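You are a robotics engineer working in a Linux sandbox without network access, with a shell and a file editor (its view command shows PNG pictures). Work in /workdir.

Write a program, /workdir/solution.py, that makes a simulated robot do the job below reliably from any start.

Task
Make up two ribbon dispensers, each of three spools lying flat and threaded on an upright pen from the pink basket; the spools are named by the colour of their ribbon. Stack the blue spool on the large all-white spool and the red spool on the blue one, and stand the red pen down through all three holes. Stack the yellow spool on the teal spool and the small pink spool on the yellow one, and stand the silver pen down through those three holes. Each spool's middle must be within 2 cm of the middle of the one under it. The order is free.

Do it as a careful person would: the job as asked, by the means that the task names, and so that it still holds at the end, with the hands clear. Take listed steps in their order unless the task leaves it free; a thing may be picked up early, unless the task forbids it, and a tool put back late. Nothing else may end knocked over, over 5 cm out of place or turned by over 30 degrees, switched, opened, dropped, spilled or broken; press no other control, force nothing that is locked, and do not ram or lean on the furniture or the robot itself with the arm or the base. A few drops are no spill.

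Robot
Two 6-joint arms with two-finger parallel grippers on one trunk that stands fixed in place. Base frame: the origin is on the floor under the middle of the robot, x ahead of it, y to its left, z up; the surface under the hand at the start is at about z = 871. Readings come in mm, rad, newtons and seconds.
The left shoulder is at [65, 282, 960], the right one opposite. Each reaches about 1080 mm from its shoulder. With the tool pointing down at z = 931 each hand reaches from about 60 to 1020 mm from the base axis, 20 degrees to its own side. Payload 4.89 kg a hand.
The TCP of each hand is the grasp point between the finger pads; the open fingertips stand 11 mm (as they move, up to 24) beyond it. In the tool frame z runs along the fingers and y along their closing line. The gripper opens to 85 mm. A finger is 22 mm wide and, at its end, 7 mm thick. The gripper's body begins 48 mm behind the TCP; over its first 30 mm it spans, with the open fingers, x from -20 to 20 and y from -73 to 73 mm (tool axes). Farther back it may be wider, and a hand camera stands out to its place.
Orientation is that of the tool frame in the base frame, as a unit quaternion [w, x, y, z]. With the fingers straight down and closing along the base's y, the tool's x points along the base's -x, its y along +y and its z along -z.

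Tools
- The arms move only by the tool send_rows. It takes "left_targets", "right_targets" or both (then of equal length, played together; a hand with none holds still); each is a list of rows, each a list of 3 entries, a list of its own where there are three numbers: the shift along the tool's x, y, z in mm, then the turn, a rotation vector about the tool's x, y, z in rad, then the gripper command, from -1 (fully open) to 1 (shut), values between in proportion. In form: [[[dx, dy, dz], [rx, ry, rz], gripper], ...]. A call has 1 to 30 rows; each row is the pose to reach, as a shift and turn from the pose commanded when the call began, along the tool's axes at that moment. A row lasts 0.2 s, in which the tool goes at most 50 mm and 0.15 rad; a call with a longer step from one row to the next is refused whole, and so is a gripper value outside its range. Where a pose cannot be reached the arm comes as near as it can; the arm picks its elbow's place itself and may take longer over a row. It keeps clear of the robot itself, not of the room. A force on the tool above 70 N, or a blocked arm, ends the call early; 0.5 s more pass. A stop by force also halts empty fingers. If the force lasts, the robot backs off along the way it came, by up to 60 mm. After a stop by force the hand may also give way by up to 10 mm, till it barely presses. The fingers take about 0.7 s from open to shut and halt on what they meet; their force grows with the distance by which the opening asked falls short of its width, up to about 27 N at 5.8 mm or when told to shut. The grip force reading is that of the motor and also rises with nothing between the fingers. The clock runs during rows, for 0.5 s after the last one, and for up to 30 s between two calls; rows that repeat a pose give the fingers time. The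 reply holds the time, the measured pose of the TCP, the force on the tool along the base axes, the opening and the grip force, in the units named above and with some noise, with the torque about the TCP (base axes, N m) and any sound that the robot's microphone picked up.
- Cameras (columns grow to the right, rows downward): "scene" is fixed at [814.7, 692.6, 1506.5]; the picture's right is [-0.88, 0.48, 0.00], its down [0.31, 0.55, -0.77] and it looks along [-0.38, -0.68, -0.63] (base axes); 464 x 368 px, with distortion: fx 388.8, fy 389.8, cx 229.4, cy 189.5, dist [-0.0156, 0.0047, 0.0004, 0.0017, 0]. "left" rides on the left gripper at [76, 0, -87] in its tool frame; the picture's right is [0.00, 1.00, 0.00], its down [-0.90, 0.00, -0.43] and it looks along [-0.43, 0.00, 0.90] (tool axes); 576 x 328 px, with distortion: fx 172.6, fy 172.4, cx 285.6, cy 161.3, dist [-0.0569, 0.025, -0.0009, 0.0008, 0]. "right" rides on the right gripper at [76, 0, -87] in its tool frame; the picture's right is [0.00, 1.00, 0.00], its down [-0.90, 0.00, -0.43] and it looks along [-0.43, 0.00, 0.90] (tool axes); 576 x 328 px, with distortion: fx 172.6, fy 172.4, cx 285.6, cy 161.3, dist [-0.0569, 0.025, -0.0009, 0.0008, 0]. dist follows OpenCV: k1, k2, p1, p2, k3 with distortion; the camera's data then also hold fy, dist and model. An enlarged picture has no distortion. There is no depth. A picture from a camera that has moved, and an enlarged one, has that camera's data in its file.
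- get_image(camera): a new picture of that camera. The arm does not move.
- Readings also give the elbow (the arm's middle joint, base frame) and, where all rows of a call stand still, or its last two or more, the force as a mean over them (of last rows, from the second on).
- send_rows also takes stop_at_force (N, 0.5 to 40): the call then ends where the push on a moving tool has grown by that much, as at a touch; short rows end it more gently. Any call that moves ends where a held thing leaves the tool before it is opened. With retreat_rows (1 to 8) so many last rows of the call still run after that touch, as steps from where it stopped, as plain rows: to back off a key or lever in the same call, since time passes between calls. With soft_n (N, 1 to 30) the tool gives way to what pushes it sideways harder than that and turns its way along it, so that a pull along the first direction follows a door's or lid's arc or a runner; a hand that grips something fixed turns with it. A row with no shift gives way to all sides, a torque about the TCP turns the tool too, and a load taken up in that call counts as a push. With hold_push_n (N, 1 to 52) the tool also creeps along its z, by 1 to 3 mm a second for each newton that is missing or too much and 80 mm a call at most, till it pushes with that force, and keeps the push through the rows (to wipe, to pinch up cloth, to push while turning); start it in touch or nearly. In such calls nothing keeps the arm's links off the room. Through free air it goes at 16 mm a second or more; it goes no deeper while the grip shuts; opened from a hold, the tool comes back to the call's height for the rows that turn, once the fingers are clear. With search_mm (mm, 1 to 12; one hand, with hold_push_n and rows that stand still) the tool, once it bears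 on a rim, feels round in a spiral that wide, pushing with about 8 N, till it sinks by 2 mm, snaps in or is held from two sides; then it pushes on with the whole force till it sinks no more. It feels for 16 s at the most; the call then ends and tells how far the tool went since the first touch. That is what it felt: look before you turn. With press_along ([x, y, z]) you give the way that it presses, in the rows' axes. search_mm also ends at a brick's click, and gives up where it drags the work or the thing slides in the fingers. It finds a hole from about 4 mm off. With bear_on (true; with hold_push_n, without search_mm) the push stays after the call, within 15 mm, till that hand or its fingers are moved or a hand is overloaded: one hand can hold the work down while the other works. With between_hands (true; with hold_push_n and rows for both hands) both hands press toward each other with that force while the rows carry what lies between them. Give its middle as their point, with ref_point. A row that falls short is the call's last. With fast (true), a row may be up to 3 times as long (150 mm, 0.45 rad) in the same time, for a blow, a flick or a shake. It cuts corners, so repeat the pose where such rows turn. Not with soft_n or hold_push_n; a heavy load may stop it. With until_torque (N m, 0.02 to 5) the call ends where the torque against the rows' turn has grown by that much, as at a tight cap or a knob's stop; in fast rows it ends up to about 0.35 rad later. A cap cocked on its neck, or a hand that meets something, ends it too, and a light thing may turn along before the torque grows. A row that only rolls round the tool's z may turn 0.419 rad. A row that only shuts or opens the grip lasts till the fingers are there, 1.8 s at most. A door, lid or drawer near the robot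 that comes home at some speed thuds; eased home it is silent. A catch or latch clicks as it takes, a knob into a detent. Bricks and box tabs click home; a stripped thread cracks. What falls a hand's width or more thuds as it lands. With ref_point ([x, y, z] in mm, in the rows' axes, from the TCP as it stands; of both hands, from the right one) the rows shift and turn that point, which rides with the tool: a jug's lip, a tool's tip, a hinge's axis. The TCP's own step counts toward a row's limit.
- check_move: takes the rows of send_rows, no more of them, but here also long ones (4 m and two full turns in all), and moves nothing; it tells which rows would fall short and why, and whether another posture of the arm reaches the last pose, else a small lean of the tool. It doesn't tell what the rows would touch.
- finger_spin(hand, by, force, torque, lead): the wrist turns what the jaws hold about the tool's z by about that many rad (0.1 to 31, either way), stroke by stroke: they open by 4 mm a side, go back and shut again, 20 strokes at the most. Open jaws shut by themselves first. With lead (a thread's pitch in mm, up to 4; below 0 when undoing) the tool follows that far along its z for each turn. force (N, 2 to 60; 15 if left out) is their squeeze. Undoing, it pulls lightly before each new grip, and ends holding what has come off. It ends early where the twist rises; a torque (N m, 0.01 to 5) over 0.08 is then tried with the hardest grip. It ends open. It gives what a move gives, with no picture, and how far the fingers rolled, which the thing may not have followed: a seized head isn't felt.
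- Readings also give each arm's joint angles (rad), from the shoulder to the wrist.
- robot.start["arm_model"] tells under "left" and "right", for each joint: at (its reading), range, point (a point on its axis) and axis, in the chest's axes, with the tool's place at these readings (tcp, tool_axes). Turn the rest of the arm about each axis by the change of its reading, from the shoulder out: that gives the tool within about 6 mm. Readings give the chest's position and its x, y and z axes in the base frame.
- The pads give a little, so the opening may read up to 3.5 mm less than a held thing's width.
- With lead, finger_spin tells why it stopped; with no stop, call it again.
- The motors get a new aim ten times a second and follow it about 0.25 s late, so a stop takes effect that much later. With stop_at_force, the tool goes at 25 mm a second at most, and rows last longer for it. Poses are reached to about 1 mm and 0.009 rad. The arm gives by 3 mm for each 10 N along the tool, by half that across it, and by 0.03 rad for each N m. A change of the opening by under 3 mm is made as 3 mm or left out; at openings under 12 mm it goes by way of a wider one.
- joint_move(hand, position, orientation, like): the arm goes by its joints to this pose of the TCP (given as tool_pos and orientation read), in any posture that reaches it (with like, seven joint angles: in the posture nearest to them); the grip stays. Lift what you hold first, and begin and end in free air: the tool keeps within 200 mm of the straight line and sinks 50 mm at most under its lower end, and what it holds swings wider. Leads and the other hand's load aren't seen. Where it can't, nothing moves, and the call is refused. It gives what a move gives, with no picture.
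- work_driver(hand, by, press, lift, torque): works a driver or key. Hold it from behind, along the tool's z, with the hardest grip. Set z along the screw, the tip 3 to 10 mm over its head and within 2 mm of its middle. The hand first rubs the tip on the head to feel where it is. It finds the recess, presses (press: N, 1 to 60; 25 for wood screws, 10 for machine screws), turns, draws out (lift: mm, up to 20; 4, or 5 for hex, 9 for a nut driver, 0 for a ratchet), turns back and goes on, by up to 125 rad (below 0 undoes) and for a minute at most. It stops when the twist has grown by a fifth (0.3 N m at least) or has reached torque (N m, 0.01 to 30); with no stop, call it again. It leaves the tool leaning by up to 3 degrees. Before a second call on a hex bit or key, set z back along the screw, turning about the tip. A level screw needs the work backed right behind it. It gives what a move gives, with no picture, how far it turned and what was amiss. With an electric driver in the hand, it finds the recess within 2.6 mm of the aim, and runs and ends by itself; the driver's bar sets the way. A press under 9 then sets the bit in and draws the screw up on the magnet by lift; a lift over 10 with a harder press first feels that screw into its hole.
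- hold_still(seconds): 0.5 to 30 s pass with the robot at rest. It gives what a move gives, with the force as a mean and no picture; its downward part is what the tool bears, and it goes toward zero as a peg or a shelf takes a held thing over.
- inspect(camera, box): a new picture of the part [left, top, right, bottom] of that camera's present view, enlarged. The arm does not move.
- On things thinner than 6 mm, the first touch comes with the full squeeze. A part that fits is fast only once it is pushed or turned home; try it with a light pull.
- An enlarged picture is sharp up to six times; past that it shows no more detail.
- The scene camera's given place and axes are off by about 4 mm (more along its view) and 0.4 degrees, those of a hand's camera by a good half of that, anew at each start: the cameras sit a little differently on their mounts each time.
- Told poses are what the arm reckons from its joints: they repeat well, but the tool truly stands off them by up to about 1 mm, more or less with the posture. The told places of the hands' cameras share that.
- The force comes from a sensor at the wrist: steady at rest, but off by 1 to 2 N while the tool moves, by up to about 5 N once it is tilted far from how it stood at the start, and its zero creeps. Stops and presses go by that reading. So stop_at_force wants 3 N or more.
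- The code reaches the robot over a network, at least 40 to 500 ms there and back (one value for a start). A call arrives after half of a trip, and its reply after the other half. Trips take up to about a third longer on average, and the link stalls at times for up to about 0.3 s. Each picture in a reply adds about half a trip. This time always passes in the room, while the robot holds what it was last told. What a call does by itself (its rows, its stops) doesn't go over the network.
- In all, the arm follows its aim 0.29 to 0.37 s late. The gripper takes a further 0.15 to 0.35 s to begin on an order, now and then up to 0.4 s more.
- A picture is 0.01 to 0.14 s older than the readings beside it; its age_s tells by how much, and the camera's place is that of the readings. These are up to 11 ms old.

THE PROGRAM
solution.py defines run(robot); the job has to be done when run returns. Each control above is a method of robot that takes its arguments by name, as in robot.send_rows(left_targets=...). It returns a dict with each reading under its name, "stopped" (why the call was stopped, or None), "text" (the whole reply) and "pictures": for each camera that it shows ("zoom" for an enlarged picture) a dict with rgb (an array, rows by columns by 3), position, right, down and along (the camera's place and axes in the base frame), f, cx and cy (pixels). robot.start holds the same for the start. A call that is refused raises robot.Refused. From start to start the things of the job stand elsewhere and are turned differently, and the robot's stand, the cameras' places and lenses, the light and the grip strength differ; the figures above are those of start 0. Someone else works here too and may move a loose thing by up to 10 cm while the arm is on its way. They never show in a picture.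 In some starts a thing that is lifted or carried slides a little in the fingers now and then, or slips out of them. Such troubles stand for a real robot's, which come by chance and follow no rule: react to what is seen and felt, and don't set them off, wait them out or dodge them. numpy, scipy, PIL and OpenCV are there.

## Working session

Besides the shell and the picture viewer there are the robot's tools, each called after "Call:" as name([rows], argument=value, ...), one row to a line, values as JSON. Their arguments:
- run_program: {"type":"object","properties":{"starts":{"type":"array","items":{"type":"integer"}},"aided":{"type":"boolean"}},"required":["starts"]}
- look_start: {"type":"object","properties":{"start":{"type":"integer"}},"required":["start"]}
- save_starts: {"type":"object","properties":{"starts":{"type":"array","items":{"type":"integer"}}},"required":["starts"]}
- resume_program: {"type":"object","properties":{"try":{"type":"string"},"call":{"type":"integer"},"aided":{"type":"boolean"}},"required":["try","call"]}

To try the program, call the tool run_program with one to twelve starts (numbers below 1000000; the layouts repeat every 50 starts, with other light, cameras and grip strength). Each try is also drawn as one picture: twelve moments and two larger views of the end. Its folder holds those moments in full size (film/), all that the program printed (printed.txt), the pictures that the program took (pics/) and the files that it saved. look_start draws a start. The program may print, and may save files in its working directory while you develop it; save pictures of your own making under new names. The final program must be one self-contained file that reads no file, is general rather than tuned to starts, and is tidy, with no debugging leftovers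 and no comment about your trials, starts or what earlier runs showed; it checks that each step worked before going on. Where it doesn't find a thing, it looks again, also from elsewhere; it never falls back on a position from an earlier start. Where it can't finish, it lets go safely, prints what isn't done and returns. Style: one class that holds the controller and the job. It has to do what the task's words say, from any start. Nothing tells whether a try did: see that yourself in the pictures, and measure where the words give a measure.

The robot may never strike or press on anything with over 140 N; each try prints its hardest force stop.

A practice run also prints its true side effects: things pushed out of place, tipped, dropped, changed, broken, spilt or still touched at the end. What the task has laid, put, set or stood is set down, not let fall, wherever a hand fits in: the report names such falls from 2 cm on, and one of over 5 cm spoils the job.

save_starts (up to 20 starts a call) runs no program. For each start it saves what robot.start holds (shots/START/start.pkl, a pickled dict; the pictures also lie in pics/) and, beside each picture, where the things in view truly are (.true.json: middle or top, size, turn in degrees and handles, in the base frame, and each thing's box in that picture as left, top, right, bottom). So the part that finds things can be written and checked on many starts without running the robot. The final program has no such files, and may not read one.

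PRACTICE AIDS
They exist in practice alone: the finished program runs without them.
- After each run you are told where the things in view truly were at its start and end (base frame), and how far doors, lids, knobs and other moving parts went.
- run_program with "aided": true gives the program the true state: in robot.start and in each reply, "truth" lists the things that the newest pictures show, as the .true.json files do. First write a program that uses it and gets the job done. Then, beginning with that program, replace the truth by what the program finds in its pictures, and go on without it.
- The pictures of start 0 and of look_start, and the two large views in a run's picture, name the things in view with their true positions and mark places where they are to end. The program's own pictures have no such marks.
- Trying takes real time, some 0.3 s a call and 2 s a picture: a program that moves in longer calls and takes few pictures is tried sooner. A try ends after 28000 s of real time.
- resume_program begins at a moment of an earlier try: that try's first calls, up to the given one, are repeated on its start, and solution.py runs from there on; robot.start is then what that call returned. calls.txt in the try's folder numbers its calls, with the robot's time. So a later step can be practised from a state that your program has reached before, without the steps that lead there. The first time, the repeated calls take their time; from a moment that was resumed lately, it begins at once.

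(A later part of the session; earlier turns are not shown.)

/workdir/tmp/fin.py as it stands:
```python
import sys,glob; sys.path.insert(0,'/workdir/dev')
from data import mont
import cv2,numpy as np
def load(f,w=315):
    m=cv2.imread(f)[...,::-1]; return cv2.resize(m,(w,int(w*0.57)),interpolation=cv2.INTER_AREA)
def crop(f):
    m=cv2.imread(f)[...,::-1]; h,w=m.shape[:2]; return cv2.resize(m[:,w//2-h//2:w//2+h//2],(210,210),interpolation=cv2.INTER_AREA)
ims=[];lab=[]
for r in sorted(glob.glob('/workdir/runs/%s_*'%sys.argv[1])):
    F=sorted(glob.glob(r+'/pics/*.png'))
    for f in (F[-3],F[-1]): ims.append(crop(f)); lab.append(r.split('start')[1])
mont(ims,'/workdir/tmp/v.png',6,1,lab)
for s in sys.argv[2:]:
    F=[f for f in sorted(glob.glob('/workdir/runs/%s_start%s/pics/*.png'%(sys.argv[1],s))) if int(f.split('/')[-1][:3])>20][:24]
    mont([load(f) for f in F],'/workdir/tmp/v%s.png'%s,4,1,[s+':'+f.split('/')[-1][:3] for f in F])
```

```bash
cd /workdir && wc -l solution.py && grep -n "def \|^class " solution.py
```

```text
1452 solution.py
62:def unit(v):
66:def turn(axis, angle):
70:def angle_between(a, b):
74:def swing(a, b):
80:def frame(a, b):
86:def heading(v):
90:def leaning(tilt, towards):
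95:def down(yaw=0.0, tilt=0.0):
100:def apart(a, b):
105:def at_height(p, z):
109:def lattice(half_x, half_y, step):
116:def square(half, step):
120:def fingertip(width):
125:def hand_outline(width):
136:def arm_shape(hand, p, R):
152:def wrist_roll(hand, p, R):
157:def reach_left(hand, p, R):
162:def within_reach(hand, p, R):
169:def carrying(hold, tip, up, pointing):
176:def upright(hold, yaw, tip):
180:def corner_hold(angle, along):
187:def coloured(pixels, name):
193:def edge_tensor(image):
200:def correlate(image, kernel):
205:def peak(scores, grid):
210:def project(view, points):
224:def sample(view, points):
232:class DispenserMaker:
235:    def __init__(self, robot):
252:    def pose(self, hand):
257:    def send(self, hand, poses, **limits):
264:    def move(self, hand, *poses, pace=40, touch=None):
293:    def must_move(self, hand, *poses, **options):
297:    def shift(self, hand, by, **options):
301:    def back_out(self, hand, by):
304:    def feel_in(self, hand, p, R, way, play=6):
312:    def rise(self, hand):
322:    def rest(self, hand):
327:    def grip(self, hand, opening):
332:    def put_down(self, hand):
338:    def width(self, hand):
341:    def holds(self, hand, width):
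345:    def clearance(self, hand, p, R, width, beside=None):
364:    def carry_height(self, a, b, radius):
378:    def look(self, hand, at=None, half=None):
400:    def look_from(self, hand, at, towards, elevation, distance, half=None):
409:    def face_scores(view, name, grid, step):
417:        def circle(radius, faint):
434:    def circle_edges(view, middle, normal, radius, window, least):
454:    def fit_face(self, view, name, middle, normal, tilt_free):
460:        def face(x):
463:        def misses(x, rays):
478:    def spot(self, view, name, near, reach, normal=Z, tilt_free=False, depth=9):
494:    def slanted_faces(self, view, name, near, reach, step):
507:    def spot_on_rim(self, views, name, near):
530:    def note_spool(self, view, name, middle, normal):
548:    def track(self, view, name, reach, tilt_free=False):
555:    def covering(self, name):
561:    def find_level(self, view, name, near, reach):
572:    def find_slanted(self, view, name, near):
583:    def locate(self, name, near):
601:    def survey(self):
623:    def calibrate(self, views):
635:        def unpack(x):
639:        def misses(x):
654:    def spot_basket(view, near, reach):
673:    def bar_profiles(view, pen, a, b, blur, count, radius=PEN_RADIUS):
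692:        def read(uv):
703:    def bar_scores(self, views, pen, a, b, blur=0.4, count=24):
712:    def best_bar(self, views, pen, a, b):
733:    def bar_near(self, views, pen, a, b, play_a, play_b):
741:    def sideways_error(self, hand, pen, a, b):
750:    def lies_on(self, name, base, play=3.0):
755:    def stacked(self, spools):
759:    def spool_grasp(name, top, normal, yaw, tilt):
766:    def best_yaw(self, name, top, normal, tilt, prefer):
779:    def plan_transfer(self, name, goal):
792:    def pick_spool(self, name, goal):
833:    def hook_in(p, R, top, normal):
846:    def let_go(self, name):
850:    def put_spool(self, name, base, goal, yaw):
861:        def pose_for(top):
895:    def set_down(self, by):
899:    def transfer(self, name, base):
917:    def bare_place(self, name):
919:        def merit(place):
926:    def lay_flat(self, name):
935:        def pose_for(middle, facing, flip):
961:    def stack(self, name, base):
978:    def find_basket(self):
988:    def find_in_basket(self, pen):
1008:    def cells(self):
1012:    def basket_lines(self, pen):
1022:    def lean_way(self, p, R, waist, held):
1033:    def plan_pinch(self, top, up, waist):
1061:    def lean_over(self, pen, foot, up):
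1077:    def draw_from_basket(self, pen, foot, up):
1107:    def lying_signs(view, pen, grid):
1114:        def sides(values, gap):
1117:        def over(values, others, least, full):
1129:    def spot_lying(self, view, pen, near, reach, step, yaws):
1142:    def fit_lying(self, views, pen, near, yaw):
1170:    def look_down(self, at, ways, distance, half):
1178:    def find_lying(self, pen):
1195:    def lying_room(self, hand, hold, tip, up):
1201:    def plan_pick_up(self, pen, tip, up, views):
1207:        def merit(choice):
1226:    def pick_up_pen(self, pen):
1259:    def lay_pen(self, hand, pen, hold):
1287:    def threading_yaw(self, hold, hole):
1296:    def sight_pen(self, pen, spool, hold, side):
1316:    def insert(self, pen, hold):
1349:    def thread(self, pen, hold):
1372:    def check(self, pen):
1395:    def fetch(self, pen):
1404:    def stand_pen(self, pen):
1413:    def attempt(self, step, *what):
1423:    def withdraw(self):
1431:    def run(self):
1451:def run(robot):
```

```bash
cd /workdir && sed -n 788,977p solution.py; cat -n runs/021_start46/calls.txt | sed -n 36,62p; head -3 runs/021_start46/calls.txt; for n in 047 056 059 069; do cat runs/021_start46/pics/${n}_*.json | tr -d ' \n' | cut -c1-330; echo; done; ls runs/021_start46/film
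```

```text
        if room < -20:
            raise RuntimeError(f'the {name} spool or its place is out of reach')
        return plan

    def pick_spool(self, name, goal):
        """Take hold of a spool; give the yaw for its goal, or None if it isn't held."""
        diameter = SPOOLS[name][0]
        before = dict(self.top)
        tilt, yaw, goal_yaw = self.plan_transfer(name, goal)
        normal = self.normal[name]
        p, R = self.spool_grasp(name, self.top[name], normal, yaw, tilt)
        self.rise(LEFT)
        self.opening[LEFT] = min(diameter + 16, 85)
        ceiling = max(self.aim[LEFT][0][2], p[2] + 90)
        over = at_height(p, min(ceiling, 1030 + 90 * bool(self.standing)))
        self.must_move(LEFT, within_reach(LEFT, over, R))
        view = self.look(LEFT)
        for other in SPOOLS:
            if not self.covering(other):
                self.track(view, other, 125)
        if max(apart(before[other], self.top[other]) for other in SPOOLS) > 6:
            return None
        if not self.move(LEFT, (p + 45 * normal, R), touch=8):
            return None
        if not self.track(self.look(LEFT, self.top[name], 60), name, 12, tilt_free=True):
            self.locate(name, self.top[name])
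            return None
        top, normal = self.top[name], self.normal[name]
        p, R = self.spool_grasp(name, top, normal, yaw, tilt)
        if diameter < 80:
            way = [(p + 22 * normal, R), (p, R)]
        else:
            way = self.hook_in(p, R, top, normal)
        if not (self.move(LEFT, way[0], touch=8) and self.move(LEFT, *way[1:], pace=6, touch=5)):
            self.bad_grasps.append((top, yaw))
            self.shift(LEFT, 40 * normal, pace=15)
            return None
        self.grip(LEFT, 0)
        if not self.holds(LEFT, diameter):
            self.bad_grasps.append((top, yaw))
            self.let_go(name)
            return None
        return goal_yaw

    @staticmethod
    def hook_in(p, R, top, normal):
        """The way onto a spool as wide as the opening: one finger first, which nudges the spool
        along till the other one has room."""
        side = R[:, 1]
        finger = np.array([0, 42.6, fingertip(85)])
        rolled = R @ turn(X, 8)
        corner = p + R @ finger - 11 * abs(R[:, 0] @ normal) * normal
        raised = ((top - corner) @ normal - 10) * normal
        tip = p + R @ finger + raised + 2.6 * side
        return [(tip + 16 * normal - rolled @ finger, rolled), (tip - rolled @ finger, rolled),
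                (tip - 4 * side - rolled @ finger, rolled), (p + raised - 2.8 * side, R),
                (p - 2.8 * side, R)]

    def let_go(self, name):
        self.grip(LEFT, min(SPOOLS[name][0] + 16, 85))
        self.shift(LEFT, 50 * Z, pace=12)

    def put_spool(self, name, base, goal, yaw):
        """Carry the held spool to its goal, which follows base if there is one, and set it down.
        Say whether it got there."""
        diameter, height, _ = SPOOLS[name]
        source = self.top.pop(name)
        p, R = self.aim[LEFT]
        face = R.T @ (source - p - R[:, 1] * ((source - p) @ R[:, 1]))
        facing = R.T @ self.normal[name]
        sag = diameter / 2 * np.hypot(*self.normal[name][:2])
        wanted = down(yaw, np.degrees(np.arctan2(-facing[0], -facing[2])))

        def pose_for(top):
            level = swing(wanted @ facing, Z) @ wanted
            return top - level @ face, level

        try:
            sides = [goal - (diameter / 2 + 45) * turn(Z, a) @ unit(at_height(wanted[:, 0], 0))
                     for a in (0, -45, 45, -90, 90)]
            pause = min(sides, key=lambda side: apart(side, source) + 1000 * (
                reach_left(LEFT, *pose_for(side + 40 * Z)) < 12))
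            high = height + max(self.carry_height(source, pause, diameter / 2),
                                self.carry_height(pause, goal, diameter / 2))
            if not self.move(LEFT, (p + max(high + sag - source[2], 5) * Z, R),
                             pose_for(at_height(pause, high)), pace=25):
                return False
            p, R = self.pose(LEFT)
            view = self.look(LEFT, (p + R @ face + goal) / 2, 115)
            held = self.spot(view, name, p + R @ face, 12, R @ facing, tilt_free=True, depth=14)
            if held:
                face, facing = R.T @ (held[0] - p), R.T @ held[1]
            if base:
                if not (self.track(view, base, 12) or self.track(self.look(LEFT), base, 130)):
                    return False
                if apart(self.top[base], goal) > 15:
                    return False
                goal = self.top[base] + height * Z
            if not self.move(LEFT, pose_for(at_height(goal, high)), pace=20):
                return False
            if not self.move(LEFT, pose_for(goal + 6 * Z), pace=10, touch=5):
                return False
            return self.set_down(-12) and self.holds(LEFT, diameter)
        finally:
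            p, R = self.aim[LEFT]
            self.top[name], self.normal[name] = p + R @ face, R @ facing

    def set_down(self, by):
        """Lower the left hand by up to so much; say whether its load came to rest."""
        return not self.shift(LEFT, by * Z, touch=4)

    def transfer(self, name, base):
        """Move a spool onto another one or else onto a bare place, and see where it has ended."""
        diameter, height, _ = SPOOLS[name]
        goal = (self.top[base] if base else self.bare_place(name)) + height * Z
        yaw = self.pick_spool(name, goal)
        if yaw is None:
            return
        arrived = self.put_spool(name, base, goal, yaw)
        if not arrived and self.holds(LEFT, diameter):
            home = self.bare_place(name) + height * Z
            self.put_spool(name, None, home, self.best_yaw(name, home, Z, 0, yaw)[1])
        self.let_go(name)
        self.normal[name] = Z
        if not self.track(self.look(LEFT, self.top[name], 75), name, 15, tilt_free=True):
            self.locate(name, self.top[name])
        if base and not arrived and not self.covering(base):
            self.locate(base, self.top[base])

    def bare_place(self, name):
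        """Of the places where spools lay, a near one with room for this spool."""
        def merit(place):
            gaps = [apart(place, top) - SPOOLS[other][0] / 2
                    for other, top in self.top.items() if other != name]
            return min(*gaps, 85) - 0.03 * apart(place, ARM_BASE[LEFT])

        return max(self.places, key=merit)

    def lay_flat(self, name):
        """Take a spool that stands on its rim, and lean it over at a bare place. A small one is
        held across its middle, a wide one by its faces near its top."""
        diameter, height, _ = SPOOLS[name]
        top, normal = self.top[name], self.normal[name]
        place = self.bare_place(name) + 0.35 * (diameter + height) * Z
        size, roll, depth = (diameter, 90, 6) if diameter < 80 else (height, 0, 15 - diameter / 2)
        width = size + 23

        def pose_for(middle, facing, flip):
            R = frame(facing, -Z)[:, [2, 0, 1]] @ turn(Z, roll + flip)
            return middle + (depth - fingertip(width)) * R[:, 2], R

        plans = []
        for flip, towards in product((0, 180), range(-120, 121, 30)):
            poses = (pose_for(top - height / 2 * normal, normal, flip),
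                     pose_for(place, leaning(45, towards), flip))
            rooms = [self.clearance(LEFT, p + rise * Z, R, width, top)
                     for p, R in poses for rise in (0, 60)]
            plans.append((min(rooms) + 0.1 * sum(rooms) - 0.02 * abs(towards), poses))
        (p, R), (q, Q) = poses = max(plans, key=lambda plan: plan[0])[1]
        above = [within_reach(LEFT, at_height(point, 1090 + 80 * bool(self.standing)), axes)
                 for point, axes in poses]
        self.rise(LEFT)
        self.opening[LEFT] = width
        self.must_move(LEFT, above[0])
        if self.feel_in(LEFT, p, R, R[:, 2]):
            self.grip(LEFT, 0)
            if self.holds(LEFT, size):
                self.move(LEFT, (p + 50 * Z, R), *above, (q + 40 * Z, Q), pace=25)
            self.put_down(LEFT)
        near = self.aim[LEFT][0]
        self.back_out(LEFT, 50)
        self.locate(name, near)

    def stack(self, name, base):
        """See to it that a spool lies squarely on another."""
        for attempt in range(8):
            if self.lies_on(name, base, 3 + 0.4 * attempt):
                return
            others = [other for other in self.covering(name) + self.covering(base)
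                      if other != name]
            spool = max(others, key=lambda other: self.top[other][2], default=name)
            if angle_between(self.normal[spool], Z) > 75:
                self.lay_flat(spool)
            else:
                self.transfer(spool, None if others else base)
        if not self.lies_on(name, base, 6):
            raise RuntimeError(f'the {name} spool would not lie on the {base} one')

    # ---------------------------------------------------------------- pens in the basket

    36	36 69.4 s send_rows
    37	37 69.5 s inspect
    38	38 71.1 s send_rows
    39	39 73.8 s send_rows
    40	40 75.8 s send_rows
    41	41 77.9 s send_rows
    42	42 79.8 s send_rows
    43	43 81.9 s send_rows
    44	44 82.0 s inspect
    45	45 83.5 s send_rows
    46	46 85.4 s send_rows
    47	47 85.5 s get_image
    48	48 85.8 s inspect
    49	49 87.9 s send_rows
    50	50 87.9 s get_image
    51	51 88.2 s inspect
    52	52 90.8 s send_rows
    53	53 90.8 s get_image
    54	54 95.8 s send_rows
    55	55 95.9 s inspect
    56	56 97.5 s send_rows
    57	57 100.2 s send_rows
    58	58 102.4 s send_rows
    59	59 104.9 s send_rows
    60	60 104.9 s inspect
    61	61 107.2 s send_rows
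    62	62 108.2 s send_rows
1 1.7 s send_rows
2 3.4 s send_rows
3 3.5 s get_image
{"position":[728.9,259.6,1018.0],"right":[0.4986,0.8669,-0.0018],"down":[0.7819,-0.4487,0.4328],"along":[0.3743,-0.2172,-0.9015],"f":391.5,"cx":290.7,"cy":127.1,"age_s":0.141}

{"position":[683.5,222.6,1085.9],"right":[0.4988,0.8667,0.0006],"down":[0.7834,-0.4512,0.4275],"along":[0.3707,-0.2128,-0.904],"f":325.0,"cx":288.4,"cy":138.8,"age_s":0.123}

{"position":[705.6,185.2,1137.3],"right":[0.0028,1.0,0.0039],"down":[0.9402,-0.0041,0.3405],"along":[0.3406,0.0027,-0.9402],"f":172.6,"cx":285.6,"cy":161.3,"fy":172.4,"dist":[-0.0569,0.025,-0.0009,0.0008,0],"model":"radial","age_s":0.114}

{"position":[728.2,256.7,1018.8],"right":[0.4951,0.8688,-0.0002],"down":[0.7853,-0.4474,0.4281],"along":[0.3719,-0.2121,-0.9037],"f":391.8,"cx":289.6,"cy":127.2,"age_s":0.114}

00_0s.png
01_23s.png
02_50s.png
03_69s.png
04_88s.png
05_115s.png
06_138s.png
07_178s.png
08_214s.png
09_253s.png
10_315s.png
11_363s.png
```

```bash
cd /workdir && for r in 020_start30 020_start32 020_start37 020_start38 020_start40 021_start44 021_start46; do echo "== $r"; awk '{c=($4=="send_rows")?"s":($4=="inspect")?"Z":($4=="get_image")?"G":"?"; printf "%s",c} END{print ""}' runs/$r/calls.txt; done; dev/py tmp/fin.py 020 32 37
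```

```text
== 020_start30
ssGsZsZsZssZsZsZssGsZssssZsssssZssGsZssssZsssssZssGsZssssZsssssZssGsZssssZsssssZsssZsZsZsZsZsssssssZsZsZssZsssssZsZsssssssZsZssZsZsZsZssssssssZsZsZssZsssssZsZsssssssZsZsZsZss
== 020_start32
ssGsZsZsZssZsZsZssGsZssssZsssssZssGsZssssZGsZsssssZssGZsGsZssssZsssssZssGsZssssZsssssZssGsZssssZsssssZsssZsZsZsZsZsssssssZsZsZssZsssssZsZsssssssZsZssZsZsZsZssssssssZsZsZssZsssssZsZsssssssZsZsZsZss
== 020_start37
ssGsZsZsZssZsZsZssGsZssssZsssssZssGsGsZssssZsssssZssGsZssssZsssssZssGsZssssZsssssZsssZsZsZsZsZsssssssZsZsZssZsssssZsZsZsZsssssssZsZssZsZsZsZssssssssZsZsZssZsssssZsZsssssssZsZsZsZss
== 020_start38
ssGsZsZsZssZsZsZssGsZssGZsGsZssssZsssssZssGsZssssZsssssZssGsZssssZsssssZssGsZssssZsssssZsssZsZsZsZsZsssssssZsZsZssZsssssZsZsssssssZsZssZsZsZsZssssssssZsZsZssZsssssZsZsssssssZsZsZsZss
== 020_start40
ssGsZsZsZssZsZsZssGsZssssZsssssZssGsZssssZsssssZssGsZssssZsssssZssGsZssssZsssssZsssZsZsZsZsZsssssssZsZsZssZsssssZsZsssssssZsZssZsZsZsZsssssssssZsZsZssZsssssZsZsssssssZsZsZsZss
== 021_start44
ssGsZsZsZssZsZsZssGsZssssZsssssZssGsZssssZsssssZssGsZssGZsGsZssssZsssssZssGsZssssZsssssZsssZsZsZsZsZsssssssZsZsZssZsssssZsZsssssssZsZssZsZsZsZssssssssZsZsZssZsssssZsZsssssssZsZsZsZss
== 021_start46
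ssGsZsZsZssZsZsZssGsZssssZsssssZssGsZssssssZssGZsGZsGsZssssZsssssZssGsZssssZsssssZssGsZssssZsssssZsssZsZsZsZsZsssssssZsZsZssZsssssZsZsssssssZsZssZsZsZsZsssssssssZsZsZssZsssssZsZsssssssZsZsZsZss
```

View /workdir/runs/021_start46/film.png

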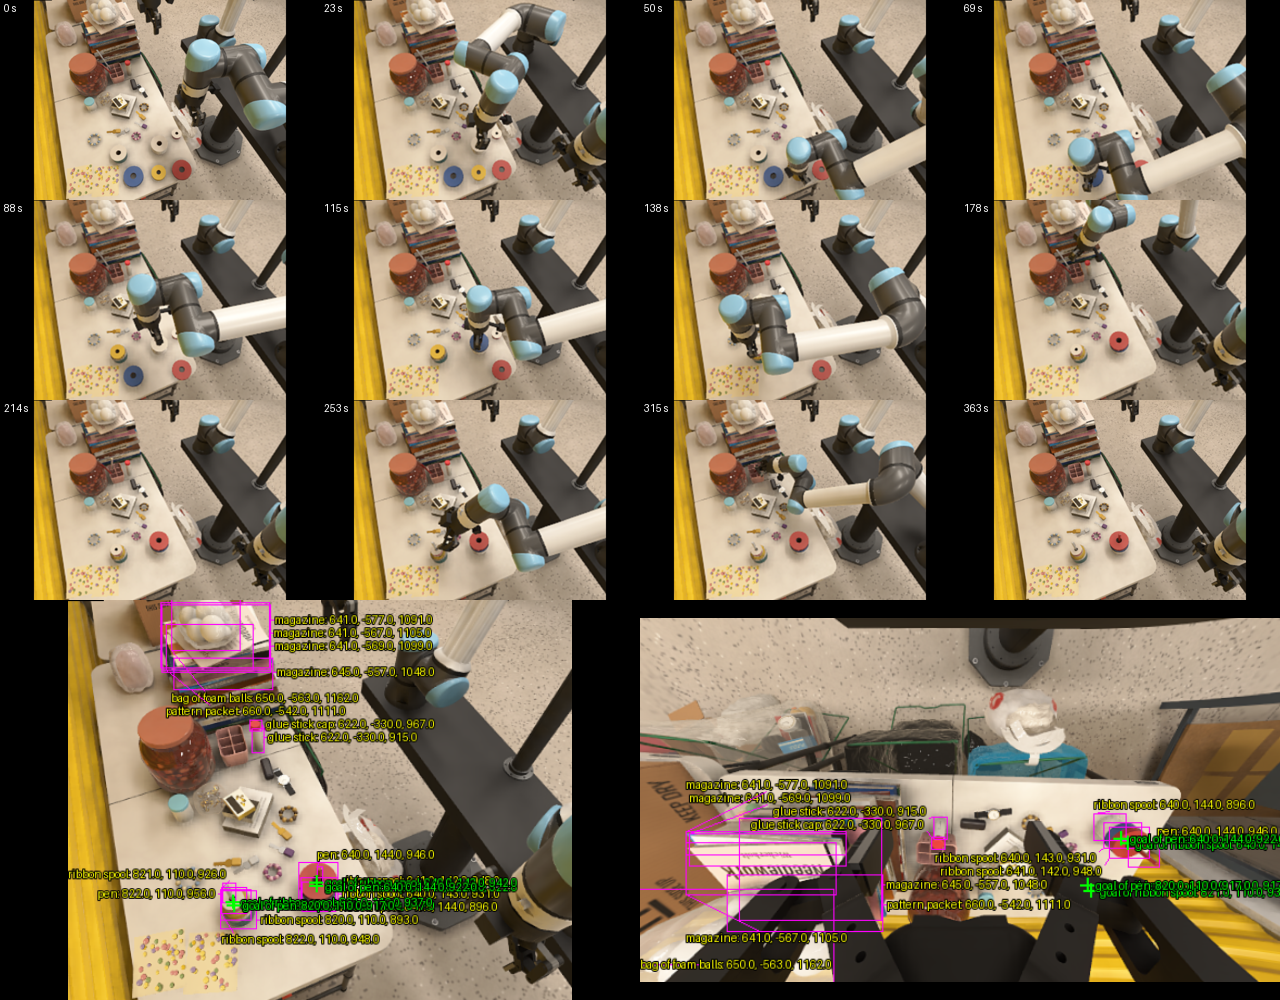

